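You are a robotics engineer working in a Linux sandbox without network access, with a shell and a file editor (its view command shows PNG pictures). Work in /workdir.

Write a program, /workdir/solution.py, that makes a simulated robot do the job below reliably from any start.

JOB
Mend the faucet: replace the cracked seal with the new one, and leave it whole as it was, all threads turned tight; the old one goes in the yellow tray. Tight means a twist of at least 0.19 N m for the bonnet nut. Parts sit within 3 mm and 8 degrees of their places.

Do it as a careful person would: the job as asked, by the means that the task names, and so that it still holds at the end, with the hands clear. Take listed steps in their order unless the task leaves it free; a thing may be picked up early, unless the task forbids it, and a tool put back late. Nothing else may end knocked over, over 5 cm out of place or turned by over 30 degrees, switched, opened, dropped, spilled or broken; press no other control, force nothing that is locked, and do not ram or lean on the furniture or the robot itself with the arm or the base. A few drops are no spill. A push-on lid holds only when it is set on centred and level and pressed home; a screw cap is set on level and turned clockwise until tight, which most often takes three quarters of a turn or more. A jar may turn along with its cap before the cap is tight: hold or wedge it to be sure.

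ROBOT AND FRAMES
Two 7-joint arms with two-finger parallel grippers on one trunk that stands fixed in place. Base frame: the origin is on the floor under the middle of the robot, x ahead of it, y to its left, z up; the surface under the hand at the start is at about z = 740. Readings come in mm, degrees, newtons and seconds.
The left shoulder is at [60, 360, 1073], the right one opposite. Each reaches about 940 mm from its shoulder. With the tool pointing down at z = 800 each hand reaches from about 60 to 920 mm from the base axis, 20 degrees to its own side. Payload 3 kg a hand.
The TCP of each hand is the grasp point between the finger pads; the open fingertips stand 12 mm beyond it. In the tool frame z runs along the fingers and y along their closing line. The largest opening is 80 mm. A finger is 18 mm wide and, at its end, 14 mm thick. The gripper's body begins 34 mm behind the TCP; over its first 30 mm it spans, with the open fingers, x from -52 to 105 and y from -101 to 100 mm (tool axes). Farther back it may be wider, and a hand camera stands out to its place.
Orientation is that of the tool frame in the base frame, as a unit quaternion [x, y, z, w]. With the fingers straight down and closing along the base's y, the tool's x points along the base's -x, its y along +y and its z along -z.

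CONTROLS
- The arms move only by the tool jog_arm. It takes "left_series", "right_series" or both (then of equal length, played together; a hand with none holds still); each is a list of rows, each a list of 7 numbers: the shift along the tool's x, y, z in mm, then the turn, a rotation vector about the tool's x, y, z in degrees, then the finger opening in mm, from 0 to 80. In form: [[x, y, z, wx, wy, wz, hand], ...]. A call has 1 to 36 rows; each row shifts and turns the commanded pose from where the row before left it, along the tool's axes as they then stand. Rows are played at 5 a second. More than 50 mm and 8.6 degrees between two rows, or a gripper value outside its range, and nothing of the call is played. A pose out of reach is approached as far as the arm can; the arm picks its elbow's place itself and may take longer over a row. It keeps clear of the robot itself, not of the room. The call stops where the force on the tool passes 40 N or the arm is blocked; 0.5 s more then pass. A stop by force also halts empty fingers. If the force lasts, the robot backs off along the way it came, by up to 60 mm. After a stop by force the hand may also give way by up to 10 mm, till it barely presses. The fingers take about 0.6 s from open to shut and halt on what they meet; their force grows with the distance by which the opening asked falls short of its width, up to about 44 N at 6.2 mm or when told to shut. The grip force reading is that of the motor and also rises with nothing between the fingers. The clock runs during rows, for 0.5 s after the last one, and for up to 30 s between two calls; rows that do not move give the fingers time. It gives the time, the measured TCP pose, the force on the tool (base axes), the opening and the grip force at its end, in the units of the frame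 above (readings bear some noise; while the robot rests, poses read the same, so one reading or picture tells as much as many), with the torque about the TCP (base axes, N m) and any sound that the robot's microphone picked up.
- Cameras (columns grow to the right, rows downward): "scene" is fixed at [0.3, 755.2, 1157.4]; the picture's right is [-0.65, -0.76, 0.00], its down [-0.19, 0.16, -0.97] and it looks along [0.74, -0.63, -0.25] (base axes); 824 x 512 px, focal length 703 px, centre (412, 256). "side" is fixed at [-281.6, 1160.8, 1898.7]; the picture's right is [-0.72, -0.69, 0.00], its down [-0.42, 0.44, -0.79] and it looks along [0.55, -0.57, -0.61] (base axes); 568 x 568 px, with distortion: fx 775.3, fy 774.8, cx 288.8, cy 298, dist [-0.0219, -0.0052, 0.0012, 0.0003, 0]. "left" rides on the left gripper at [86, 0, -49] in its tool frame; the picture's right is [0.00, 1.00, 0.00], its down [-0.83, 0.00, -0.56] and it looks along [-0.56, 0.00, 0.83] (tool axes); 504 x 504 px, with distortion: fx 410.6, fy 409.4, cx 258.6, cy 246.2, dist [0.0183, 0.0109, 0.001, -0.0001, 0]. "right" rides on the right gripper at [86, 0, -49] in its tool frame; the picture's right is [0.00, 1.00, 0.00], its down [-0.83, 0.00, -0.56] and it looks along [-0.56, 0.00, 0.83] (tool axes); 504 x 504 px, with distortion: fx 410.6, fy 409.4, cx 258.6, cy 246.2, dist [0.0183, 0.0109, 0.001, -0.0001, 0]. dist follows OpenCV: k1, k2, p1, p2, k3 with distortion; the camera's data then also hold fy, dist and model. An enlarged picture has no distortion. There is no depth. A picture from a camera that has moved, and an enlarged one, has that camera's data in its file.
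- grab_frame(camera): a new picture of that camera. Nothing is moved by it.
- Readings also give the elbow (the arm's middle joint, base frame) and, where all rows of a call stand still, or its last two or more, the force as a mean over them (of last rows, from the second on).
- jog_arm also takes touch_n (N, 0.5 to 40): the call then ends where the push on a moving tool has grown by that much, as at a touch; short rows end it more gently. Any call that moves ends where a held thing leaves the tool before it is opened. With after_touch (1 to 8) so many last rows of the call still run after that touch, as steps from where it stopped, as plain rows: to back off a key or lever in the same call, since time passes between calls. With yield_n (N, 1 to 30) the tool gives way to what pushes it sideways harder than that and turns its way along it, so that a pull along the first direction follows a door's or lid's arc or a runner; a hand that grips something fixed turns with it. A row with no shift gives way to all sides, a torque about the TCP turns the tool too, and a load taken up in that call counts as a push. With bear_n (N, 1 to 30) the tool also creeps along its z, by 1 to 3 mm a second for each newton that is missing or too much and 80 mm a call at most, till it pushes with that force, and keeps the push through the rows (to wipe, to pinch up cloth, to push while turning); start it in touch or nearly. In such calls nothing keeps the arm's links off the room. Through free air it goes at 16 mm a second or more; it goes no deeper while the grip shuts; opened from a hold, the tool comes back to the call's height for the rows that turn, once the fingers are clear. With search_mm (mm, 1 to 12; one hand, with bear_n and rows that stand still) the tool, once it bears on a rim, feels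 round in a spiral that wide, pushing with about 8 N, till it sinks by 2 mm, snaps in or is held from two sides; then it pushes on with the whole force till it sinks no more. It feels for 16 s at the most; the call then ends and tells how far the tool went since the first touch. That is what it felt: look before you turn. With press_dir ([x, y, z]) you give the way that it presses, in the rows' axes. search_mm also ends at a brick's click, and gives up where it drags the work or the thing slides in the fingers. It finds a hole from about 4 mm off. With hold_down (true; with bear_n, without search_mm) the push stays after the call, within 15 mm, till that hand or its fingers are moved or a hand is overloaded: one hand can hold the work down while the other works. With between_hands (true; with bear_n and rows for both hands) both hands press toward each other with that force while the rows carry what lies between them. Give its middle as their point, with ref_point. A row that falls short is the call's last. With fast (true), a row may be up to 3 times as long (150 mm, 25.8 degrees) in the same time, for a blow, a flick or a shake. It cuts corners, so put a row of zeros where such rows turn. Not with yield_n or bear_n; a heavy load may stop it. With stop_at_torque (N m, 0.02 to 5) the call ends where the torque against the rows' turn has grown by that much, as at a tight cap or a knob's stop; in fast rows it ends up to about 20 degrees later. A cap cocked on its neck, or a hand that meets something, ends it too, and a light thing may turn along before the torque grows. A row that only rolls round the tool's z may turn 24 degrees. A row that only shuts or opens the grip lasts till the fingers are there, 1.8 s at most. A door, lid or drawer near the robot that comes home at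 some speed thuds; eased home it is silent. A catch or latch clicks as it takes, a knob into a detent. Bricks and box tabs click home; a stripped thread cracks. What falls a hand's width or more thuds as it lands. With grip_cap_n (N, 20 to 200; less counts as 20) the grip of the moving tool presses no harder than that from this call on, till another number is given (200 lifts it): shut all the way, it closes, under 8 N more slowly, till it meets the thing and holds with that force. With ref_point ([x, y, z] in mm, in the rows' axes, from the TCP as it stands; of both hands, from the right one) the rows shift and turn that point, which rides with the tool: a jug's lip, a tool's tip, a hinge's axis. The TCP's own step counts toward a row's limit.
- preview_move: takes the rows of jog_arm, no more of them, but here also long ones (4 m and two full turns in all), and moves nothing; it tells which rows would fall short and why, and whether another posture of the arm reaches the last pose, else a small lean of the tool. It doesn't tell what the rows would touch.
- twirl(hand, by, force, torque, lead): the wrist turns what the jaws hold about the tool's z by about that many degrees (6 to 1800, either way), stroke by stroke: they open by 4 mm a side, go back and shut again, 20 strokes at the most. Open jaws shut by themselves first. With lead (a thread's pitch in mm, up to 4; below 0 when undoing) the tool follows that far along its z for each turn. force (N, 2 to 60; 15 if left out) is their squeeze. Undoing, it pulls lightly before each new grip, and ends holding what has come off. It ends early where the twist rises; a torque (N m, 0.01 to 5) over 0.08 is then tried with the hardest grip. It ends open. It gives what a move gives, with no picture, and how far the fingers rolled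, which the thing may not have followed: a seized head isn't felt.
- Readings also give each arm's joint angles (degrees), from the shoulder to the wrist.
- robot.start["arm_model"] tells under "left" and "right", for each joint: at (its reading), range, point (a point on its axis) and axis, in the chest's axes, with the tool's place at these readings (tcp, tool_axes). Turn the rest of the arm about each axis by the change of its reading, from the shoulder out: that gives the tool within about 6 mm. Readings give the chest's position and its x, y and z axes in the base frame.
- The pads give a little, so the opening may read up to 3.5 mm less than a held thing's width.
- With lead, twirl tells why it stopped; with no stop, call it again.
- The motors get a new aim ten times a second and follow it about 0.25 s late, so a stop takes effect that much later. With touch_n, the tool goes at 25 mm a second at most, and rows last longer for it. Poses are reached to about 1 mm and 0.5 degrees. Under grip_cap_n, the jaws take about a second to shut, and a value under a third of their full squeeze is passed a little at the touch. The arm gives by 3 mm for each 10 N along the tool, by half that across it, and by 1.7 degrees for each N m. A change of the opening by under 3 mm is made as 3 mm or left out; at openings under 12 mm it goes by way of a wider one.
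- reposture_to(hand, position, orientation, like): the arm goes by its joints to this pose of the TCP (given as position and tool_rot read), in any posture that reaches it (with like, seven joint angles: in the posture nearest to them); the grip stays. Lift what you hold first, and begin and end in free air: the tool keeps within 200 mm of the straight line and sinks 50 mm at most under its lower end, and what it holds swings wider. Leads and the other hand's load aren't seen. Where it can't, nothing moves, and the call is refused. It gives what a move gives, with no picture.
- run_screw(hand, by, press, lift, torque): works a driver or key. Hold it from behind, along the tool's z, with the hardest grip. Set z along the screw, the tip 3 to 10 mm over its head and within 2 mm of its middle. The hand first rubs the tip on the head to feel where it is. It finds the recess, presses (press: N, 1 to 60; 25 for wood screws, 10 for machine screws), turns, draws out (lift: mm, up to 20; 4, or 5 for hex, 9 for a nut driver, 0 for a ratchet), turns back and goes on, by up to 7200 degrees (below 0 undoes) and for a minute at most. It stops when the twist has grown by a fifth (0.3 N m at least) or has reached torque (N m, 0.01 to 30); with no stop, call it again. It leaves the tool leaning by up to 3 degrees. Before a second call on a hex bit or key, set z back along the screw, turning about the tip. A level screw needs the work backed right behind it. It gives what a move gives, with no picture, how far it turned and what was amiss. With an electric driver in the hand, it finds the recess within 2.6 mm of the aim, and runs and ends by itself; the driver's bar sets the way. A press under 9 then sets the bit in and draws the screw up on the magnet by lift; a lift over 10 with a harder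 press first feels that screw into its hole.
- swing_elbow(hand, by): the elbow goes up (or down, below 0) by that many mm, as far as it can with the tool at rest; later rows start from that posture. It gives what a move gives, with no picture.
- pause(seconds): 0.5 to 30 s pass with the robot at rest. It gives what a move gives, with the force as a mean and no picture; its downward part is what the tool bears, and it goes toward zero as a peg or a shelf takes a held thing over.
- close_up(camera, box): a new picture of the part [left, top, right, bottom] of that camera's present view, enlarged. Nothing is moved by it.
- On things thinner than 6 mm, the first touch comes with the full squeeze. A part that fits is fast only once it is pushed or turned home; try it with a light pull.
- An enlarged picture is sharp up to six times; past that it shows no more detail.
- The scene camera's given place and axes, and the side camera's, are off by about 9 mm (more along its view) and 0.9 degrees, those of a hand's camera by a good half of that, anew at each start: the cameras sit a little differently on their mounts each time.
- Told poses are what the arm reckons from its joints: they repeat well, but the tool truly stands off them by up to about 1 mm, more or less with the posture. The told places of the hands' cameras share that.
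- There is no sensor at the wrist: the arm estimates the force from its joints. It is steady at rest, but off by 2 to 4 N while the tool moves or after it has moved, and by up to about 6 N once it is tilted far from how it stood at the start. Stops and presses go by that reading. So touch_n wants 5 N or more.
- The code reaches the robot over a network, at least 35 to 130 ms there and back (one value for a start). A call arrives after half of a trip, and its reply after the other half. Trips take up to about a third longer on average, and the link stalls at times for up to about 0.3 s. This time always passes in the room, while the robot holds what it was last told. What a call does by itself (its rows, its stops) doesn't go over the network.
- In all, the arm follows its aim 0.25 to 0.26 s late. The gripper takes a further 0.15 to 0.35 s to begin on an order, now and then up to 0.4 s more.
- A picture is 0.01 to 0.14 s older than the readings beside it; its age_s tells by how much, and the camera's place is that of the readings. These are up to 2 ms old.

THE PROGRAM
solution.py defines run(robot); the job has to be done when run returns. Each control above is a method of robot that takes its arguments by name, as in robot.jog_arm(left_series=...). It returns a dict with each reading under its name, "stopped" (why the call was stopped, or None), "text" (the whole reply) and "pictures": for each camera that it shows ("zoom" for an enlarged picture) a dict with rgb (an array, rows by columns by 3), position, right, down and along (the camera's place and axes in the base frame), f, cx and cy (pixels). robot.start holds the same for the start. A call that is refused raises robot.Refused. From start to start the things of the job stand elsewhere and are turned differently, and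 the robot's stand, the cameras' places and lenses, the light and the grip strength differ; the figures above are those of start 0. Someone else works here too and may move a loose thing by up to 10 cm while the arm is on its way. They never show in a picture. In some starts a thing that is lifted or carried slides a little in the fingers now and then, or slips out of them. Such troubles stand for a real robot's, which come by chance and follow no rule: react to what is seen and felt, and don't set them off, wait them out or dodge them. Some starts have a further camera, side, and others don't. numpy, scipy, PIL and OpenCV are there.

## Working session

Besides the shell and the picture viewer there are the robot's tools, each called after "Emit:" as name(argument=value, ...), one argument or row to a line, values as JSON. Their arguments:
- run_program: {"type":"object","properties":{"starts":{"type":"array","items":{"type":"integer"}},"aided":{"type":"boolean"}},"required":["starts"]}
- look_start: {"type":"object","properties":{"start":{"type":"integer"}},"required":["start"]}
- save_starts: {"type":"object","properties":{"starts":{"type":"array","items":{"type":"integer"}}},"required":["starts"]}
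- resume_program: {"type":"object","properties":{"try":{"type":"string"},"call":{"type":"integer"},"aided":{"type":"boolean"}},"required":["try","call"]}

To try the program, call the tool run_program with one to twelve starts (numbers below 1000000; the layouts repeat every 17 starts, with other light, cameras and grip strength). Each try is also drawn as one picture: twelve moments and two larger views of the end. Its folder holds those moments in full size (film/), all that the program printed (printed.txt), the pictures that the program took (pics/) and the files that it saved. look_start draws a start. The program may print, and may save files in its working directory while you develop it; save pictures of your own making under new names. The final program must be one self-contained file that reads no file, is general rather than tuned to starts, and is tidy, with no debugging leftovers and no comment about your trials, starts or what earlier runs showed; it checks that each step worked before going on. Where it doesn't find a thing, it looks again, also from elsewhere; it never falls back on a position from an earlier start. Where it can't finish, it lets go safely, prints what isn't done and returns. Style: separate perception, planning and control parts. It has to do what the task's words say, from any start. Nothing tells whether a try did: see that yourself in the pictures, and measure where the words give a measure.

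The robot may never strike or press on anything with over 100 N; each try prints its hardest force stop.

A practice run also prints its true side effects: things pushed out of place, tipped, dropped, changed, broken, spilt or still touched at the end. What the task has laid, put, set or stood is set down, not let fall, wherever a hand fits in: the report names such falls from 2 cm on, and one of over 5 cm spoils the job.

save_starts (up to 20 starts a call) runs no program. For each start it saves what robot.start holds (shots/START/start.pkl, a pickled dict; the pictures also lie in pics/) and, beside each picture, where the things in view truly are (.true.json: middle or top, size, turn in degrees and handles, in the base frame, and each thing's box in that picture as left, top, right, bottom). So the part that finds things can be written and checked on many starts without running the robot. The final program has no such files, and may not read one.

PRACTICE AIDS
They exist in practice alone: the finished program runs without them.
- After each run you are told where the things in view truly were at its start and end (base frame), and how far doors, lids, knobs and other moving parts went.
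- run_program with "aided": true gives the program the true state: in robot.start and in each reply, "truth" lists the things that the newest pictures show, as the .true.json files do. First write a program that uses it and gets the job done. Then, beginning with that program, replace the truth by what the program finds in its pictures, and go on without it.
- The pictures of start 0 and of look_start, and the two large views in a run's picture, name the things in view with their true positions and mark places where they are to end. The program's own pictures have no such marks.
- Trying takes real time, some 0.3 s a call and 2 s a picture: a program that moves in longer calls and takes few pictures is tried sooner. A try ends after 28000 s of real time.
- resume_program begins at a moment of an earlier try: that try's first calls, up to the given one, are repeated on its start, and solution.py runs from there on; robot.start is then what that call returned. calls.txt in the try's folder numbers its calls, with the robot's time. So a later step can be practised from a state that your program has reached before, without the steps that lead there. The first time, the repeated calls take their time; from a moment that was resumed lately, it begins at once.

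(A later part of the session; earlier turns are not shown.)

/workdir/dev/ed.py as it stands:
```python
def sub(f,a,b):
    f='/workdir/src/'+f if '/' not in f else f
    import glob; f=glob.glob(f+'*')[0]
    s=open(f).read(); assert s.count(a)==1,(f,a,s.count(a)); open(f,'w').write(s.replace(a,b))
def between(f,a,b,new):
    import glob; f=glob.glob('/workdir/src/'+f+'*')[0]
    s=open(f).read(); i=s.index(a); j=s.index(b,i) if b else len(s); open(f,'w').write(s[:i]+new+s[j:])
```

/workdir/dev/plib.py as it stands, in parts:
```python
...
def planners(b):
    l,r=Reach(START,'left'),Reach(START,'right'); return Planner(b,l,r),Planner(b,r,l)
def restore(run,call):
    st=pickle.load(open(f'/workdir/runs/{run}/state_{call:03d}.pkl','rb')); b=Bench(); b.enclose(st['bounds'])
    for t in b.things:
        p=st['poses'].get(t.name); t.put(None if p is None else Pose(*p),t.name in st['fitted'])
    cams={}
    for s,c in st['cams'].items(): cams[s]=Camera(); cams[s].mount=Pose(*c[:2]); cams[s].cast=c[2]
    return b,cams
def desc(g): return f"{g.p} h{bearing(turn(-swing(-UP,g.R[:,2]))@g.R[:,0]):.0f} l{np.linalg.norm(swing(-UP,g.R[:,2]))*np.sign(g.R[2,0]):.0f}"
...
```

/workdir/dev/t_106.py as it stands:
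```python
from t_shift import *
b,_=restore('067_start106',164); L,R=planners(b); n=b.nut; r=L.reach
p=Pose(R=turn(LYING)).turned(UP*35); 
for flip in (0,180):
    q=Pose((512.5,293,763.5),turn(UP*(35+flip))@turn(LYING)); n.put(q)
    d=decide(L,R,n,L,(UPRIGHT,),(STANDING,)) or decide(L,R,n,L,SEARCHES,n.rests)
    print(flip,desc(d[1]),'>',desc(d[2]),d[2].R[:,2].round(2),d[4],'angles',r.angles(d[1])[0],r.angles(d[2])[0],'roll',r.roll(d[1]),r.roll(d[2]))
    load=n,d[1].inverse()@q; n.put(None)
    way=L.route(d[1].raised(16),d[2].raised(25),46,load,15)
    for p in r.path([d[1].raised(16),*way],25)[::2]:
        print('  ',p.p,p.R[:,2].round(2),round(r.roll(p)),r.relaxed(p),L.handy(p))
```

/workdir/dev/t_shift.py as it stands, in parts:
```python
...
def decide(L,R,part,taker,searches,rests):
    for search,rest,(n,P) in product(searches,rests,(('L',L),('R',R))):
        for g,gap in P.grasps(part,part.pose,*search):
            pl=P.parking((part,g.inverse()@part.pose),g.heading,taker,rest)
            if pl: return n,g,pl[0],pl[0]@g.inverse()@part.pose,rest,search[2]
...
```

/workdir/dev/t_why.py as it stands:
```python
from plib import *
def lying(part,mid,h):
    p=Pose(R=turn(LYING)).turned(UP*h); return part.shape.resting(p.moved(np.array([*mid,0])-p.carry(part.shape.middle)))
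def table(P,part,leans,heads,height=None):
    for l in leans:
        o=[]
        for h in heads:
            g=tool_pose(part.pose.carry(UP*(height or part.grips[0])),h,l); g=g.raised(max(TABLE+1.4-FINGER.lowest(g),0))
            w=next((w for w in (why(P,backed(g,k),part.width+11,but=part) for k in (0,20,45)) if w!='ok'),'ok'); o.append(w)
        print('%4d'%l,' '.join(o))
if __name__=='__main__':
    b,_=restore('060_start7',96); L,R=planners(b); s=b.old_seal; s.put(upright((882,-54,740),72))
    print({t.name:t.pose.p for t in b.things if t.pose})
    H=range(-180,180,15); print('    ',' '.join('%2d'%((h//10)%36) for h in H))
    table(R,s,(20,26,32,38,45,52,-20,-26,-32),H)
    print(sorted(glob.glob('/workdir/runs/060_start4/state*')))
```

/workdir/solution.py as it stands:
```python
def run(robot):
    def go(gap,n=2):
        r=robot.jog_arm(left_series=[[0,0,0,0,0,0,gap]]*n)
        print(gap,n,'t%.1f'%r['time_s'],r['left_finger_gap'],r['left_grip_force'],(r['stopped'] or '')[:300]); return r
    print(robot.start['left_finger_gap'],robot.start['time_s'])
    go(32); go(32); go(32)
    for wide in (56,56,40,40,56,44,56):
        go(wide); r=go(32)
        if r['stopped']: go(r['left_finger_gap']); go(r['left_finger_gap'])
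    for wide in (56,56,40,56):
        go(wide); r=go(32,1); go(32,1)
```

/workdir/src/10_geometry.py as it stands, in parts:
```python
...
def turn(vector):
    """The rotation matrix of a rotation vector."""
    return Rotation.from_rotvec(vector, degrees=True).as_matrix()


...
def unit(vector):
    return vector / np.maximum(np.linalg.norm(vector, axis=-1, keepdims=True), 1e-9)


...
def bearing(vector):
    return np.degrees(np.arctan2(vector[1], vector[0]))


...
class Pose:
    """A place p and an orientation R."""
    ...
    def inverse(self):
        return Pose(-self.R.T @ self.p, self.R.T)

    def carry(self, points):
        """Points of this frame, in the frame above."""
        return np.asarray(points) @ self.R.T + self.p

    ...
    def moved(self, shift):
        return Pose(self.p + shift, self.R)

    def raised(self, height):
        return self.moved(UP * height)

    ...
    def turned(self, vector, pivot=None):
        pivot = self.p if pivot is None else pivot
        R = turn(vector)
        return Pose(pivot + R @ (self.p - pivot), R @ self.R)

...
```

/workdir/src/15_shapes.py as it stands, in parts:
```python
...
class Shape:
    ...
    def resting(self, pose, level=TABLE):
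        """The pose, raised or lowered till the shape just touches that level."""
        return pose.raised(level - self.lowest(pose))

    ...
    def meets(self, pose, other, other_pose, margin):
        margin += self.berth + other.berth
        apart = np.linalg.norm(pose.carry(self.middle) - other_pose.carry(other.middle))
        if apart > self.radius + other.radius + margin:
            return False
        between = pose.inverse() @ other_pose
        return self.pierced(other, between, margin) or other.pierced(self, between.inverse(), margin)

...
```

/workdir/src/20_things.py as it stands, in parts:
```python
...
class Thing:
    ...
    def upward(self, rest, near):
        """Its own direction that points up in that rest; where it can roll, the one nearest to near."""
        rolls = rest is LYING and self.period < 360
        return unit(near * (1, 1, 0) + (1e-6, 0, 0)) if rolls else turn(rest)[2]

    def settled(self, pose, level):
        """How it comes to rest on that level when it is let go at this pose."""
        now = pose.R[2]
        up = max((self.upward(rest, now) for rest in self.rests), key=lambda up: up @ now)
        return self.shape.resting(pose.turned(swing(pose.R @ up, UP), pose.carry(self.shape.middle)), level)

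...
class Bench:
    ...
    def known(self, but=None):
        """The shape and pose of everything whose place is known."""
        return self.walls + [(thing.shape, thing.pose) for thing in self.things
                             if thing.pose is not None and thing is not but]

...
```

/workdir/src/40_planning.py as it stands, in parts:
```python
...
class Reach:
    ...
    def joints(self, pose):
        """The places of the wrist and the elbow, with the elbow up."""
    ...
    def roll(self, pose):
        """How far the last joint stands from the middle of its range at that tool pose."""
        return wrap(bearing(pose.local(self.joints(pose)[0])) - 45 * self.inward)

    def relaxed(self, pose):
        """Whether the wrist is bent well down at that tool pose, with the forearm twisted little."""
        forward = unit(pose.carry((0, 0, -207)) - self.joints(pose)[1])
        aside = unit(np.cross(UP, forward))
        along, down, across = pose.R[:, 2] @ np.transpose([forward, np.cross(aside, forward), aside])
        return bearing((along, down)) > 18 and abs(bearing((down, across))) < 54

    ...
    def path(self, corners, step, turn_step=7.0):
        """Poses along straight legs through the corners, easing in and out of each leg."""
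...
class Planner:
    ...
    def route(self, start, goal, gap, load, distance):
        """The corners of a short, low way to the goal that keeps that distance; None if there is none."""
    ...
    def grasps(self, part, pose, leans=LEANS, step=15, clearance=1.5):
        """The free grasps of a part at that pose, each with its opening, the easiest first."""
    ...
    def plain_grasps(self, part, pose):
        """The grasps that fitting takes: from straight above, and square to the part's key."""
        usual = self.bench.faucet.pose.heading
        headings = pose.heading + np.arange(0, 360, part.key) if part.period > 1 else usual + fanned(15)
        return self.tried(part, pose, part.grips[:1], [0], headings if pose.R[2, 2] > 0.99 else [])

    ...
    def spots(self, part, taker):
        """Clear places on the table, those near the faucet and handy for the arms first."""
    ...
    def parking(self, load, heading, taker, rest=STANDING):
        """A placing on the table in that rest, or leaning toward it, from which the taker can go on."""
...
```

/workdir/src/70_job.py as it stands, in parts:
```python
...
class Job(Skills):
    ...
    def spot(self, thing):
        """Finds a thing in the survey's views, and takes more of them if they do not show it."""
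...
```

```bash
cd /workdir/dev; python3 - <<'EOF'
from ed import *
sub('40','''        forward = unit(pose.carry((0, 0, -207)) - self.joints(pose)[1])
        aside = unit(np.cross(UP, forward))
''','''        flange = pose.carry((0, 0, -207))
        forward, aside = unit(flange - self.joints(pose)[1]), unit(np.cross(UP, flange - self.shoulder))
''')
EOF
python3 t_106.py | awk 'NR%3==1 || /angles/' | head -30
cat > t_path.py <<'EOF'
from t_shift import *
rng=np.random.default_rng(int(sys.argv[1]))
runs=sorted(glob.glob('/workdir/runs/067_*'))
def bt(r,pose):
    fl=pose.carry((0,0,-207)); f=unit(fl-r.joints(pose)[1]); a=unit(np.cross(UP,fl-r.shoulder))
    al,dn,ac=pose.R[:,2]@np.transpose([f,np.cross(a,f),a]); return bearing((al,dn)),bearing((dn,ac))
for k in range(int(sys.argv[2])):
    run=runs[rng.integers(len(runs))]; st=sorted(glob.glob(run+'/state*')); c=int(st[5][-7:-4])
    b,_=restore(run.split('/')[-1],c); L,R=planners(b); F=b.faucet.pose.p
    part=[b.cartridge,b.nut,b.sleeve,b.handle,b.cartridge,b.nut,b.sleeve][k%7]
    rest=part.rests[1+rng.integers(len(part.rests)-1)]
    for _ in range(100):
        mid=F[:2]+rng.uniform((-330,-280),(40,330)); p=Pose(R=turn(rest)).turned(UP*rng.uniform(0,360)); p=part.shape.resting(p.moved(np.array([*mid,0])-p.carry(part.shape.middle)))
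        if not any(part.shape.meets(p,*o,0) for o in b.known(but=part)): break
    part.put(p); out=[]
    for i in range(5):
        if any(L.plain_grasps(part,part.pose)): out.append('ready'); break
        d=decide(L,R,part,L,(UPRIGHT,),(STANDING,)) or decide(L,R,part,L,SEARCHES,part.rests)
        if not d: out.append('STUCK'); break
        P=L if d[0]=='L' else R; r=P.reach; load=part,d[1].inverse()@part.pose; part.put(None)
        way=P.route(d[1].raised(16),d[2].raised(25),part.width,load,15) or P.route(d[1].raised(16),d[2].raised(25),part.width,load,4)
        if way:
            ps=r.path([d[1].raised(16),*way],25); B=np.array([bt(r,p) for p in ps]); ro=np.array([r.roll(p) for p in ps])
            bad=B[:,0].min()<10 or np.abs(B[:,1]).max()>70 or np.abs(ro).max()>165
            out.append(f"{d[0]} b{B[:,0].min():.0f} t{np.abs(B[:,1]).max():.0f} r{np.abs(ro).max():.0f}"+(' BAD '+desc(d[1])+'>'+desc(d[2]) if bad else ''))
        else: out.append('NOWAY')
        part.put(part.settled(d[3],740))
    print(run[-3:],part.name,np.round(rest).astype(int),np.round(mid-F[:2]).astype(int),out,flush=True)
EOF
(timeout 550 python3 t_path.py 1 70 > /tmp/m1.txt &  timeout 550 python3 t_path.py 2 70 > /tmp/m2.txt; wait); cat /tmp/m1.txt /tmp/m2.txt | wc -l; cat /tmp/m1.txt /tmp/m2.txt | grep -v "'ready'\]" | cut -c1-200;  cat /tmp/m1.txt /tmp/m2.txt | grep BAD | cut -c1-220
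```

```text
0 [560.8 326.8 763.5] h35 l0 > [450. 340. 799.] h125 l90 [-0.6  0.8 -0. ] (0, 0, 0) angles 35.0 125.00000000000003 roll -96.1901256226812 22.529947779737626
   [545.9 328.6 802.8] [-0.1  0.2 -1. ] -73 True True
   [520.3 331.6 808.5] [-0.3  0.4 -0.8] -42 True True
   [494.8 334.7 814.1] [-0.5  0.7 -0.6] -17 True True
   [469.2 337.7 819.8] [-0.6  0.8 -0.3] 6 True True
180 [464.2 259.2 763.5] h-145 l0 > [450. 340. 799.] h125 l90 [-0.6  0.8 -0. ] (0, 0, 0) angles 214.99999999999997 125.00000000000006 roll 94.03684429528909 22.52994777973754
   [463.4 263.8 825.6] [-0.1  0.1 -1. ] 93 True True
   [460.1 282.5 830.1] [-0.2  0.4 -0.9] 82 True True
   [456.8 301.1 834.7] [-0.4  0.6 -0.7] 65 True True
   [453.5 319.8 839.2] [-0.5  0.8 -0.4] 45 True True
   [450.3 338.4 843.7] [-0.6  0.8 -0. ] 23 True True
140
111 handle [180   0   9] [-327  114] ['L b29 t0 r27', 'L b43 t0 r27', 'L b43 t0 r27', 'L b43 t0 r27', 'L b43 t0 r27']
114 cartridge [ 0 90  0] [ -2 123] ['STUCK']
109 handle [180   0   9] [ 36 183] ['L b51 t10 r83', 'L b48 t0 r35', 'L b48 t0 r35', 'L b48 t0 r35', 'L b48 t0 r35']
108 cartridge [ 0 90  0] [-233  238] ['L b35 t0 r96', 'L b39 t0 r56', 'L b39 t0 r56', 'L b39 t0 r56', 'L b39 t0 r56']
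103 handle [180   0   9] [-248   63] ['L b40 t0 r42', 'L b47 t0 r39', 'L b47 t0 r39', 'L b47 t0 r39', 'L b47 t0 r39']
104 cartridge [ 0 90  0] [-37  89] ['STUCK']
109 cartridge [ 0 90  0] [-35 130] ['STUCK']
103 handle [180   0   9] [-213 -267] ['L b64 t10 r40', 'L b64 t10 r23', 'L b64 t10 r23', 'L b64 t10 r23', 'L b64 t10 r23']
110 nut [180   0   0] [  9 129] ['STUCK']
108 handle [-90   5   5] [  0 193] ['STUCK']
113 cartridge [ 0 90  0] [-161  128] ['STUCK']
110 handle [90  5 -5] [31 89] ['STUCK']
107 cartridge [ 0 90  0] [-314  258] ['STUCK']
110 handle [180   0   9] [-112  102] ['L b48 t0 r48', 'L b48 t0 r42', 'L b48 t0 r42', 'L b48 t0 r42', 'L b48 t0 r42']
106 handle [90  5 -5] [-108  -14] ['STUCK']
104 handle [90  5 -5] [-185  164] ['STUCK']
107 cartridge [ 0 90  0] [  9 281] ['STUCK']
105 cartridge [ 0 90  0] [-194 -132] ['STUCK']
107 nut [ 0 90  0] [-15 189] ['STUCK']
113 handle [180   0   9] [-129  133] ['L b41 t0 r73', 'L b41 t0 r62', 'L b41 t0 r62', 'L b41 t0 r62', 'L b41 t0 r62']
```

```bash
cd /workdir/dev; cat > t_h4.py <<'EOF'
from t_shift import *
st=sorted(glob.glob('/workdir/runs/067_start113/state*')); b,_=restore('067_start113',int(st[5][-7:-4])); L,R=planners(b); h=b.handle
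print({t.name:t.pose.p[:2] for t in b.things if t.pose}, b.faucet.pose.heading)
def onback(mid,hd):
    p=Pose(R=turn(h.rests[3])).turned(UP*hd); return h.shape.resting(p.moved(np.array([*mid,0])-p.carry(h.shape.middle)))
h.put(None); spot=L.spots(h,L)[0]; print(spot)
for hd in (0,90,180,270):
    h.put(onback(spot[:2],hd)); print('==',hd,h.pose.p,h.pose.heading,h.pose.tilt)
    for g,gap in L.grasps(h,h.pose,LEANS,15,1.5):
        load=h,g.inverse()@h.pose; o=[]
        for rest in h.rests[1:3]:
            up=load[1].R@h.upward(rest,-load[1].R[2])
            o.append((up.round(2).tolist(),bool(L.parking(load,g.heading,L,rest))))
        if any(abs(u[0][1])<0.5 and u[0][2]<0.1 for u in o): print(desc(g),o)
EOF
python3 t_h4.py | cut -c1-150 | head -60
```

```text
{'faucet': array([721.2, 119.6]), 'tray': array([840.4, -92.1]), 'leaflet': array([901.7, 491.2]), 'cracked seal': array([822.2, -86.6]), 'new seal': 
[540. 165. 740.]
== 0 [502.2 165.  766.1] 5.060428876121064e-19 174.00000000000003
[502.2 165.  766.1] h90 l0 [([-0.99, -0.12, 0.01], False), ([0.99, -0.12, 0.01], False)]
[502.2 165.  766.1] h90 l20 [([-0.94, -0.12, -0.33], False), ([0.93, -0.12, 0.35], False)]
[502.2 165.  766.1] h-90 l20 [([0.93, 0.12, 0.35], False), ([-0.94, 0.12, -0.33], False)]
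[502.2 165.  766.1] h90 l35 [([-0.82, -0.12, -0.56], False), ([0.81, -0.12, 0.58], False)]
[502.2 165.  766.1] h90 l-20 [([-0.93, -0.12, 0.35], False), ([0.94, -0.12, -0.33], False)]
[502.2 165.  766.1] h90 l45 [([-0.71, -0.12, -0.69], False), ([0.69, -0.12, 0.71], False)]
[502.2 165.  766.1] h90 l-30 [([-0.85, -0.12, 0.51], False), ([0.87, -0.12, -0.49], False)]
[502.2 165.  766.1] h90 l52 [([-0.62, -0.12, -0.77], False), ([0.6, -0.12, 0.79], False)]
[502.2 165.  766.1] h90 l60 [([-0.51, -0.12, -0.85], True), ([0.49, -0.12, 0.87], False)]
== 90 [540.  127.2 766.1] 89.99999999999999 174.00000000000003
[540.  127.2 766.1] h180 l0 [([-0.99, -0.12, 0.01], False), ([0.99, -0.12, 0.01], False)]
[540.  127.2 766.1] h-0 l0 [([0.99, 0.12, 0.01], False), ([-0.99, 0.12, 0.01], False)]
[540.  127.2 766.1] h180 l20 [([-0.94, -0.12, -0.33], False), ([0.93, -0.12, 0.35], False)]
[540.  127.2 766.1] h180 l35 [([-0.82, -0.12, -0.56], False), ([0.81, -0.12, 0.58], False)]
[540.  127.2 766.1] h-0 l-20 [([0.94, 0.12, -0.33], False), ([-0.93, 0.12, 0.35], False)]
[540.  127.2 766.1] h-0 l-30 [([0.87, 0.12, -0.49], False), ([-0.85, 0.12, 0.51], False)]
== 180 [577.8 165.  766.1] 180.0 174.00000000000003
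[577.8 165.  766.1] h90 l0 [([0.99, 0.12, 0.01], False), ([-0.99, 0.12, 0.01], False)]
[577.8 165.  766.1] h90 l20 [([0.93, 0.12, 0.35], False), ([-0.94, 0.12, -0.33], False)]
[577.8 165.  766.1] h-90 l20 [([-0.94, -0.12, -0.33], False), ([0.93, -0.12, 0.35], False)]
[577.8 165.  766.1] h-90 l35 [([-0.82, -0.12, -0.56], False), ([0.81, -0.12, 0.58], False)]
[577.8 165.  766.1] h90 l-20 [([0.94, 0.12, -0.33], False), ([-0.93, 0.12, 0.35], False)]
[577.8 165.  766.1] h90 l-30 [([0.87, 0.12, -0.49], False), ([-0.85, 0.12, 0.51], False)]
== 270 [540.  202.8 766.1] -90.00000000000001 174.00000000000003
[540.  202.8 766.1] h-180 l0 [([0.99, 0.12, 0.01], False), ([-0.99, 0.12, 0.01], False)]
[540.  202.8 766.1] h-0 l0 [([-0.99, -0.12, 0.01], False), ([0.99, -0.12, 0.01], False)]
[540.  202.8 766.1] h-180 l20 [([0.93, 0.12, 0.35], False), ([-0.94, 0.12, -0.33], False)]
[540.  202.8 766.1] h-180 l35 [([0.81, 0.12, 0.58], False), ([-0.82, 0.12, -0.56], False)]
[540.  202.8 766.1] h-0 l-20 [([-0.93, -0.12, 0.35], False), ([0.94, -0.12, -0.33], False)]
[540.  202.8 766.1] h-180 l45 [([0.69, 0.12, 0.71], False), ([-0.71, 0.12, -0.69], False)]
[540.  202.8 766.1] h-0 l-30 [([-0.85, -0.12, 0.51], False), ([0.87, -0.12, -0.49], False)]
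[540.  202.8 766.1] h-180 l52 [([0.6, 0.12, 0.79], False), ([-0.62, 0.12, -0.77], False)]
```

```bash
cd /workdir; ls; ls dev; wc -l src/*.py; cat dev/build.sh
```

```text
__pycache__
dev
pics
runs
shots
solution.py
src
start0
v
vw.py
armat.py
build.sh
data.py
dims.json
dims.py
drops.py
ed.py
hk.sh
hooktest.py
joint.py
last.sh
lib.py
mk.sh
mounts.pkl
mounts36.pkl
ortho.py
pic.py
plib.py
pr.sh
resume.sh
spy.py
stats_task.py
stress.py
sum.sh
t_106.py
t_arm.py
t_bend.py
t_c.py
t_cal.py
t_cal2.py
t_cls.py
t_col.py
t_col2.py
t_cov.py
t_drag.py
t_elbow.py
t_grid.py
t_h.py
t_h2.py
t_h3.py
t_h4.py
t_id.py
t_l.py
t_l1.py
t_l1b.py
t_l1c.py
t_l1d.py
t_l1e.py
t_leaf.py
t_leaf2.py
t_leaf3.py
t_leaf4.py
t_map.py
t_map2.py
t_map3.py
t_p.py
t_p2.py
t_p3.py
t_p4.py
t_p5.py
t_p6.py
t_p7.py
t_p8.py
t_p9.py
t_park.py
t_path.py
t_ready.py
t_roll.py
t_roll2.py
t_s.py
t_search.py
t_shift.py
t_tray.py
t_tray2.py
t_twist.py
t_why.py
vw.py
wrap.py
x.sh
x_drag.py
x_drag2.py
x_hose.py
x_l1.py
x_search.py
x_tip.py
x_wiggle.py
xlib.py
  105 src/10_geometry.py
  105 src/15_shapes.py
  239 src/20_things.py
  341 src/30_perception.py
  326 src/40_planning.py
  148 src/50_control.py
  270 src/60_skills.py
  242 src/70_job.py
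 1776 total
#!/bin/bash
# build.sh [dev|final] [extra file]
cd /workdir
if [ "$1" = final ]; then cat src/*.py > solution.py; else cat src/*.py dev/wrap.py $2 > solution.py; fi
python3 -m py_compile solution.py && wc -l solution.py
```

```bash
cd /workdir; cat src/10_geometry.py src/15_shapes.py src/20_things.py
```

```text
"""Mends the faucet: takes it apart, lays the cracked seal in the tray, and builds it up again on the new seal.

Perception fits models of the things to the hand cameras' pictures. Planning picks viewpoints, grasps, places
and ways that keep clear of all that was seen. Control moves the arms, and the job checks every step by sight
or by feel, and tries it again from what it then finds if it went wrong.
"""
from contextlib import suppress
from functools import cache
from itertools import chain, cycle, islice, product

import cv2
import numpy as np
from scipy.optimize import least_squares
from scipy.spatial import ConvexHull
from scipy.spatial.transform import Rotation

# ------------------------------------------------------------------ geometry
# Lengths are in mm, angles in degrees, forces in N; places are in the base frame.

TABLE = 740.0
UP = np.array([0.0, 0.0, 1.0])
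FLIP = np.diag([1.0, -1.0, -1.0])


def turn(vector):
    """The rotation matrix of a rotation vector."""
    return Rotation.from_rotvec(vector, degrees=True).as_matrix()


def turn_vector(matrix):
    return Rotation.from_matrix(matrix).as_rotvec(degrees=True)


def unit(vector):
    return vector / np.maximum(np.linalg.norm(vector, axis=-1, keepdims=True), 1e-9)


def wrap(angle, period=360.0):
    return (angle + period / 2) % period - period / 2


def bearing(vector):
    return np.degrees(np.arctan2(vector[1], vector[0]))


def swing(a, b):
    """The shortest turn that takes the unit vector a to b, as a rotation vector."""
    axis = np.cross(a, b)
    return unit(axis) * np.degrees(np.arctan2(np.linalg.norm(axis), a @ b))


class Pose:
    """A place p and an orientation R."""

    def __init__(self, p=(0, 0, 0), R=np.eye(3)):
        self.p, self.R = np.array(p, float), np.array(R, float)

    def __matmul__(self, other):
        return Pose(self.carry(other.p), self.R @ other.R)

    def inverse(self):
        return Pose(-self.R.T @ self.p, self.R.T)

    def carry(self, points):
        """Points of this frame, in the frame above."""
        return np.asarray(points) @ self.R.T + self.p

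    def local(self, points):
        """Points of the frame above, in this frame."""
        return (np.asarray(points) - self.p) @ self.R

    def moved(self, shift):
        return Pose(self.p + shift, self.R)

    def raised(self, height):
        return self.moved(UP * height)

    def at_height(self, z):
        return self.raised(z - self.p[2])

    def turned(self, vector, pivot=None):
        pivot = self.p if pivot is None else pivot
        R = turn(vector)
        return Pose(pivot + R @ (self.p - pivot), R @ self.R)

    def near(self, other, distance, angle):
        return (np.linalg.norm(self.p - other.p) < distance
                and np.linalg.norm(turn_vector(self.R @ other.R.T)) < angle)

    @property
    def heading(self):
        return bearing(self.R[:, 0])

    @property
    def tilt(self):
        return np.linalg.norm(swing(UP, self.R[:, 2]))


def upright(point, heading=0.0):
    return Pose(point, turn(UP * heading))


def tool_pose(point, heading, lean=0.0):
    """Fingers down, the camera's side toward heading; a lean raises that side."""
    return Pose(point, turn(UP * heading) @ turn([0, -lean, 0]) @ FLIP)


class Solid:
    """The convex hull of some corners, in one colour."""

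    def __init__(self, corners, colour):
        self.corners, self.colour = np.array(corners, float), colour
        self.low, self.high = self.corners.min(0), self.corners.max(0)
        hull = ConvexHull(self.corners)
        self.planes = np.unique(hull.equations.round(5), axis=0)
        marks = []
        for face, neighbours in enumerate(hull.neighbors):
            for k, other in enumerate(neighbours):
                normals = hull.equations[[face, other], :3]
                if other > face and normals[0] @ normals[1] < 0.9999:
                    a, b = self.corners[np.delete(hull.simplices[face], k)]
                    length = np.linalg.norm(b - a)
                    count = int(min(length / 3 + 1, 30)) * (length > 0.3)
                    marks += [(a + (b - a) * (i + 0.5) / count, unit(b - a), *normals) for i in range(count)]
        self.marks = np.array(marks)

    def holds(self, points, margin):
        """Whether any of the points lies in it, or within the margin of it."""
        near = points[((points > self.low - margin) & (points < self.high + margin)).all(1)]
        return len(near) > 0 and (near @ self.planes[:, :3].T + self.planes[:, 3]).max(1).min() < margin

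    def hit(self, eye, rays):
        """For each ray from the eye: how far it runs to this solid, and the normal there."""
        slope = rays @ self.planes[:, :3].T
        run = -(self.planes[:, :3] @ eye + self.planes[:, 3]) / np.where(slope == 0, 1e-12, slope)
        entries = np.where(slope < 0, run, -np.inf)
        entry, leaving = entries.max(1), np.where(slope < 0, np.inf, run).min(1)
        return np.where((entry < leaving) & (entry > 0), entry, np.inf), self.planes[entries.argmax(1), :3]


def rod(a, b, width, colour, end_width=None, sides=32):
    """A round or many-sided bar from a to b; plain numbers are heights on the z axis."""
    a, b = (UP * end if np.isscalar(end) else np.array(end, float) for end in (a, b))
    angles = (np.arange(sides) + 0.5) * 2 * np.pi / sides
    rim = np.c_[np.cos(angles), np.sin(angles), 0 * angles] @ turn(swing(UP, unit(b - a))).T / 2
    return Solid([*(a + rim * width), *(b + rim * (end_width or width))], colour)


def block(xs, ys, zs, colour):
    return Solid([(x, y, z) for x in xs for y in ys for z in zs], colour)


def spot(x, y, z, width, colour=None, sides=24):
    """A mark or the mouth of a hole on a level face."""
    return rod((x, y, z - 0.05), (x, y, z + 0.05), width, colour, sides=sides)


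class Shape:
    """Solids that move as one. berth is the room to leave round them; where their own edges are too
    soft to be seen, those of a hull stand in."""

    def __init__(self, *solids, berth=0.0, hull=None):
        self.solids, self.berth = solids, berth
        self.corners = np.vstack([solid.corners for solid in solids])
        self.marks = np.vstack([solid.marks for solid in ([hull] if hull else solids)])
        self.low, self.high = self.corners.min(0), self.corners.max(0)
        self.middle = (self.low + self.high) / 2
        self.radius = np.linalg.norm(self.corners - self.middle, axis=1).max()

    def placed(self, pose):
        return [Solid(pose.carry(solid.corners), solid.colour) for solid in self.solids]

    def lowest(self, pose):
        return pose.carry(self.corners)[:, 2].min()

    def resting(self, pose, level=TABLE):
        """The pose, raised or lowered till the shape just touches that level."""
        return pose.raised(level - self.lowest(pose))

    def pierced(self, other, pose, margin):
        """Whether an edge of the other shape, at this pose in our frame, comes within the margin."""
        corners = pose.carry(other.corners)
        if (corners.min(0) > self.high + margin).any() or (corners.max(0) < self.low - margin).any():
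            return False
        points = np.vstack([corners, pose.carry(other.marks[::2, 0])])
        points = points[((points > self.low - margin) & (points < self.high + margin)).all(1)]
        return len(points) > 0 and any(solid.holds(points, margin) for solid in self.solids)

    def meets(self, pose, other, other_pose, margin):
        margin += self.berth + other.berth
        apart = np.linalg.norm(pose.carry(self.middle) - other_pose.carry(other.middle))
        if apart > self.radius + other.radius + margin:
            return False
        between = pose.inverse() @ other_pose
        return self.pierced(other, between, margin) or other.pierced(self, between.inverse(), margin)

    def hit(self, pose, eye, rays):
        """For each ray from the eye: how far it runs to the shape, the solid it meets, the normal."""
        runs, normals = zip(*(solid.hit(pose.local(eye), rays @ pose.R) for solid in self.solids))
        first, every = np.argmin(runs, axis=0), np.arange(len(rays))
        return np.array(runs)[first, every], first, np.array(normals)[first, every] @ pose.R.T

    def edges(self, pose, eye):
        """Points on the outline and the creases that face the eye, and their directions."""
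        points, directions, left, right = self.marks.transpose(1, 0, 2)
        sight = unit(pose.local(eye) - points)
        facing = np.array([(left * sight).sum(1), (right * sight).sum(1)])
        crease = (left * right).sum(1) < 0.93
        chosen = np.where(crease, facing.max(0) > 0.1, facing.prod(0) < 0)
        return points[chosen], directions[chosen]


# -------------------------------------------------------------------- things
# Each shape stands on z = 0 with its axis along z; the faucet's spout and lever point along x.

def seal(colour):
    holes = [spot(x, y, z, width) for z in (0, 9.2)
             for x, y, width in ((0, 11, 5.7), (0, -11, 5.7), (8.5, 0, 7.5), (-8.5, 0, 7.5))]
    return Shape(rod(0, 9.2, 34.1, colour), *holes)


def ring(foot):
    return [rod(foot, foot + 8.3, 34.6, "red"), spot(0, 0, foot, 22.3), spot(0, 0, foot + 8.3, 22.3)]


def stand(side):
    """Half of the faucet's stand: a leg, a foot and a hose."""
    tip, cuff = (33 * side, -145, 6.5), (30 * side, -129, 6.5)
    return [block((44.3 * side, 49.5 * side), (-44.7, 44.7), (0, 42), "navy"),
            block((49.5 * side, 76 * side), (-44.7, 44.7), (0, 4.3), "navy"),
            rod((12 * side, -35, 12), cuff, 10, "grey", sides=20),
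            rod(cuff, tip, 13, "red" if side > 0 else "blue", sides=20)]


def tray():
    """A floor and four walls that flare a little, in a hull with round corners."""
    flares = ((0, 3), (24, 0))
    walls = [Solid(upright((0, 0, 0), heading).carry([(far - inward - flare, side * (half - flare - 4), z)
                   for (z, flare), inward, side in product(flares, (0.3, 3), (1, -1))]), "brass")
             for far, half, heading in ((64, 50, 0), (50, 64, 90), (64, 50, 180), (50, 64, 270))]
    hull = Solid([(x * (55 - flare + 9 * np.cos(angle)), y * (41 - flare + 9 * np.sin(angle)), z)
                  for (z, flare), x, y, angle in product(flares, (1, -1), (1, -1), np.linspace(0, np.pi / 2, 6))], None)
    return Shape(block((-59, 59), (-45, 45), (0, 0.5), "brass"), *walls, berth=2.5, hull=hull)


SEAT = Shape(rod(97.6, 116, 39, "brass"), spot(7.7, 0, 116, 6.8), spot(-7.7, 0, 116, 6.8),
             *[rod((0, y, 116), (0, y, 130.5), 5, "brass", sides=20) for y in (11, -11)])
BODY = Shape(block((-44.3, 44.3), (-44.7, 44.7), (37, 42), "navy"), *stand(1), *stand(-1),
             rod(42, 44.3, 62, None), rod(42, 97.6, 55, "chrome"), *SEAT.solids,
             rod((20, 0, 74), (180, 0, 104), 20.3, "chrome", sides=20),
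             rod((178, 0, 68), (178, 0, 108), 22, None, sides=20))
CARTRIDGE = Shape(rod(0, 7.8, 35, None), rod(7.8, 31.4, 35, "grey"), rod(31.4, 40.8, 21.7, "grey"),
                  block((-4.4, 4.4), (-4.4, 4.4), (40.8, 69), "brass"))
RINGED_CARTRIDGE = Shape(*CARTRIDGE.solids, *ring(31.4))
NUT = Shape(rod(0, 63.7, 48.1, "brass", sides=12), rod(63.7, 65, 48.1, "brass", 46.2, sides=12),
            spot(0, 0, 65, 23.8, sides=12), spot(0, 0, 0, 41, sides=12))
SLEEVE = Shape(rod(0, 72.3, 56.1, "chrome"), rod(72.3, 78.4, 56.1, "chrome", 46.1),
               rod(78.4, 80.3, 46.1, "chrome", 21), spot(0, 0, 80.3, 20.5), spot(0, 0, 0, 51))
HANDLE = Shape(rod(0, 20.1, 39.2, "chrome"), rod(20.1, 24.2, 39.2, "chrome", 30.1),
               Solid([(x, y, top - down) for x, top in ((10, 20.9), (91.7, 35.9))
                      for y in (-8, 8) for down in (0, 5.8)], "chrome"),
               spot(0, 5, 24.2, 5.4, "red"), spot(0, -5, 24.2, 5.4, "blue"))
LEAFLET = Shape(Solid([(x + back, y, z) for x, z in ((-96, 0), (52, 265))
                       for y in (-210, 210) for back in (0, 2)], "grey"),
                block((-94, 96), (-210, 210), (0, 2), "grey"), berth=3)

# The gripper in its tool frame; the wrist and the forearm, each along its own axis.
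CAMERA = np.array([86.0, 0.0, -49.0])
FINGER = Shape(block((-9, 9), (0, 14), (-12, 12), None),
               Solid([(x, y, z) for x in (-10, 10) for y, z in ((1, -12), (15, -5), (1, -36), (27, -36))], None))
HAND = Shape(block((-21, 21), (-101, 101), (-105, -34), None), block((-53, -21), (-20, 20), (-105, -55), None),
             Solid([(x, y, z) for x, z in ((105, -56), (91, -35), (69, -50), (90, -78), (20, -115), (20, -85))
                    for y in (-14, 14)], None),
             rod(-105, -260, 90, None, sides=12))
WRIST = Shape(rod(-58, 112, 97, None, sides=16), rod(112, 131, 97, None, 72, sides=16), berth=4)
FOREARM = Shape(rod((85, 0, 0), (60, 0, 220), 84, None, sides=12), rod(190, 390, 120, None, sides=12), berth=15)


def fingers(pose, gap):
    return [(FINGER, pose @ upright((0, side * gap / 2, 0), 90 - side * 90)) for side in (1, -1)]


STANDING, LYING, INVERTED = (0, 0, 0), (0, 90, 0), (180, 0, 0)
PITCH, THREAD_LENGTH = 1.5, 6.3


class Thing:
    """Something in the room: its shape, the colour to find it by, and its pose once that is known.
    rests are the turns that lay it in the ways it may lie; it looks alike every period degrees, and
    spread is the range of headings that it may stand at."""

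    def __init__(self, name, shape, colour, period=360, rests=(STANDING,), spread=360):
        self.name, self.shape, self.colour, self.period, self.rests = name, shape, colour, period, rests
        self.shapes, self.spread = [shape], min(spread, period)
        self.pose, self.fitted, self.last_pose = None, False, None

    @property
    def middle(self):
        return (self.pose or self.last_pose).carry(self.shape.middle)

    def put(self, pose, fitted=False):
        self.pose, self.fitted, self.last_pose = pose, fitted, None

    def lose(self):
        self.pose, self.fitted, self.last_pose = None, False, self.pose or self.last_pose

    def found(self, pose, fitted=False):
        self.put(self.alike(pose, self.last_pose), fitted)

    def alike(self, pose, before):
        """Of the poses that look like this one, that which is nearest to how it stood before."""
        turned = (pose.inverse() @ before).heading
        return pose @ upright((0, 0, 0), turned - wrap(turned, self.period))

    def postures(self, rest, place, level):
        """The poses in which it may rest in that way, with its middle over that place."""
        tipped = Pose(R=turn(rest))
        spread = self.spread if abs(tipped.R[2, 2]) > 0.9 else 360
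        for heading in np.arange(0, spread, 20) - spread // 2:
            pose = tipped.turned(UP * heading)
            yield self.shape.resting(pose.moved(place - pose.carry(self.shape.middle)), level)

    def upward(self, rest, near):
        """Its own direction that points up in that rest; where it can roll, the one nearest to near."""
        rolls = rest is LYING and self.period < 360
        return unit(near * (1, 1, 0) + (1e-6, 0, 0)) if rolls else turn(rest)[2]

    def settled(self, pose, level):
        """How it comes to rest on that level when it is let go at this pose."""
        now = pose.R[2]
        up = max((self.upward(rest, now) for rest in self.rests), key=lambda up: up @ now)
        return self.shape.resting(pose.turned(swing(pose.R @ up, UP), pose.carry(self.shape.middle)), level)

    def both_ways(self, pose):
        """The pose and, where it lies on its side, that with its ends swapped."""
        return [pose, pose.turned(UP * 180, pose.carry(self.shape.middle))][:1 + (abs(pose.R[2, 2]) < 0.5)]

    def spun(self, pose):
        """The pose turned about its axis in those ways that only small marks tell apart."""
        spins = np.arange(15, self.period, 15) if self.period < 360 and self.shape.radius < 60 else []
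        return [pose @ upright((0, 0, 0), wrap(spin, self.period)) for spin in spins]


class Part(Thing):
    """A part of the faucet. seat is the height of its foot when fitted; it may stop leeway above that
    when it is set on, and may go back turned by steps of key degrees. grips are the heights on it where the
    fingers may take it, the usual one first. It is width wide there; on a soft part they close only to squeeze.
    Set down with a lean of up to rights_itself degrees, it still comes to stand."""

    def __init__(self, *looks, seat, grips, width, squeeze=0.0, key=None, leeway=3, rights_itself=0):
        super().__init__(*looks)
        self.seat, self.grips, self.width, self.squeeze = Pose(UP * seat), grips, width, squeeze
        self.key, self.leeway, self.rights_itself = key or self.period, leeway, rights_itself
        self.opening = min(width + 22, 80)

    def perches(self, seat):
        """The poses in which it may have stopped on its way down to the seat; a soft part may also tip."""
        tips = product((-40, -20, 20, 40), seat.R.T[:2]) if self.squeeze else ()
        return [*(seat.raised(height) for height in (0, 5, 10, 14)),
                *(seat.raised(9).turned(axis * angle, seat.carry(UP * 13)) for angle, axis in tips)]


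class Bench:
    """What is known of the table and of all that stands on it."""

    def __init__(self):
        two_ways, three_ways = (STANDING, LYING), (STANDING, LYING, INVERTED)
        on_edge = [turn_vector(turn((0, 7, 0)) @ turn((angle, 0, 0))) for angle in (90, -90)]
        on_its_back = turn_vector(turn((0, -6, 0)) @ turn(INVERTED))
        self.faucet = Thing("faucet", BODY, "navy")
        self.tray = Thing("tray", tray(), "brass", 180)
        self.leaflet = Thing("leaflet", LEAFLET, "grey", spread=80)
        self.old_seal = Part("cracked seal", seal("brown"), "brown", 180, two_ways,
                             seat=116, grips=[14], width=34, squeeze=31)
        self.new_seal = Part("new seal", seal("blue"), "blue", 180, two_ways,
                             seat=116, grips=[13.5], width=34, squeeze=32, leeway=4)
        self.cartridge = Part("cartridge", RINGED_CARTRIDGE, "brass", 90, two_ways,
                              seat=125, grips=[38, 33, 20], width=35, key=360)
        self.ring = Part("ring", Shape(*ring(0)), "red", 1, two_ways,
                         seat=156.4, grips=[13.5], width=34.6, squeeze=32)
        self.nut = Part("nut", NUT, "brass", 30, three_ways,
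                        seat=104, grips=[59, 47, 32, 18, 6], width=48, leeway=9)
        self.sleeve = Part("sleeve", SLEEVE, "grey", 1, three_ways,
                           seat=98, grips=[75.5, 62, 40, 18, 5], width=56, key=72, leeway=9)
        self.handle = Part("handle", HANDLE, "grey", 360, [STANDING, *on_edge, on_its_back],
                           seat=181, grips=[15, 0], width=39, rights_itself=32)
        self.cartridge.shapes.append(CARTRIDGE)
        self.handle.seat = Pose((-0.3, 0, 180.4), turn((0, 4, 0)))
        self.parts = [self.old_seal, self.new_seal, self.cartridge, self.ring, self.nut, self.sleeve, self.handle]
        self.things = [self.faucet, self.tray, self.leaflet, *self.parts]
        self.whole = Thing("faucet", Shape(*BODY.solids, *SLEEVE.placed(self.sleeve.seat),
                                           *HANDLE.placed(self.handle.seat)), "navy")
        self.bounds, self.walls = None, []

    def enclose(self, bounds):
        """Notes the table's bounds; a wall may stand at each of its sides but the robot's."""
        (_, right), (far, left) = self.bounds = bounds
        spans = [((far - 20, far + 300), (right, left)),
                 ((-500, far), (right - 300, right + 10)), ((-500, far), (left - 10, left + 300))]
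        self.walls = [(Shape(block(xs, ys, (TABLE, 2000), "grey"), berth=15), Pose()) for xs, ys in spans]

    def known(self, but=None):
        """The shape and pose of everything whose place is known."""
        return self.walls + [(thing.shape, thing.pose) for thing in self.things
                             if thing.pose is not None and thing is not but]

    def loose_near(self, point, distance):
        """The parts that lie about within that distance of a point."""
        return [part for part in self.parts if part.pose and not part.fitted
                and np.linalg.norm((part.middle - point)[:2]) < distance]

    def part_ring(self, pose, fitted=False):
        """From now on the ring counts by itself, no longer as riding on the cartridge's neck."""
        self.ring.put(pose, fitted)
        self.cartridge.shape, self.cartridge.shapes = CARTRIDGE, [CARTRIDGE]

    def lost(self):
        """The things that have to be found again; the ring is one when the cartridge is first seen without it."""
        for thing in self.things:
            if thing is self.ring and self.cartridge.shape is CARTRIDGE and RINGED_CARTRIDGE in self.cartridge.shapes:
                self.part_ring(self.cartridge.pose)
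                thing.lose()
            if thing.last_pose:
                yield thing

    def seat(self, part):
        return self.faucet.pose @ part.seat

    def seat_is_open(self, part):
        """Whether the parts that go under it are fitted, and none of those that go over it."""
        if part not in self.parts:
            return False
        fitted = [other for other in self.parts if other.fitted]
        if self.cartridge.fitted and self.cartridge.shape is RINGED_CARTRIDGE:
            fitted.append(self.ring)
        return len(fitted) == max(self.parts.index(part) - 1, 0)

    def seated(self, part):
        """Whether the part was seen to be all the way down and square on its seat."""
        off = self.seat(part).inverse() @ part.pose
        askew = wrap(off.heading, part.period) if part.key > 30 else 0
        return part.fitted and np.linalg.norm(off.p) < 2.3 and off.tilt < 5 and abs(askew) < 6

    def in_tray(self, point):
        return self.tray.pose is not None and (np.abs(self.tray.pose.local(point)) < (55, 40, 30)).all()

    def level(self, point):
        """The height of what lies under a point near the table."""
        return TABLE + 4.5 * self.in_tray(point)
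```

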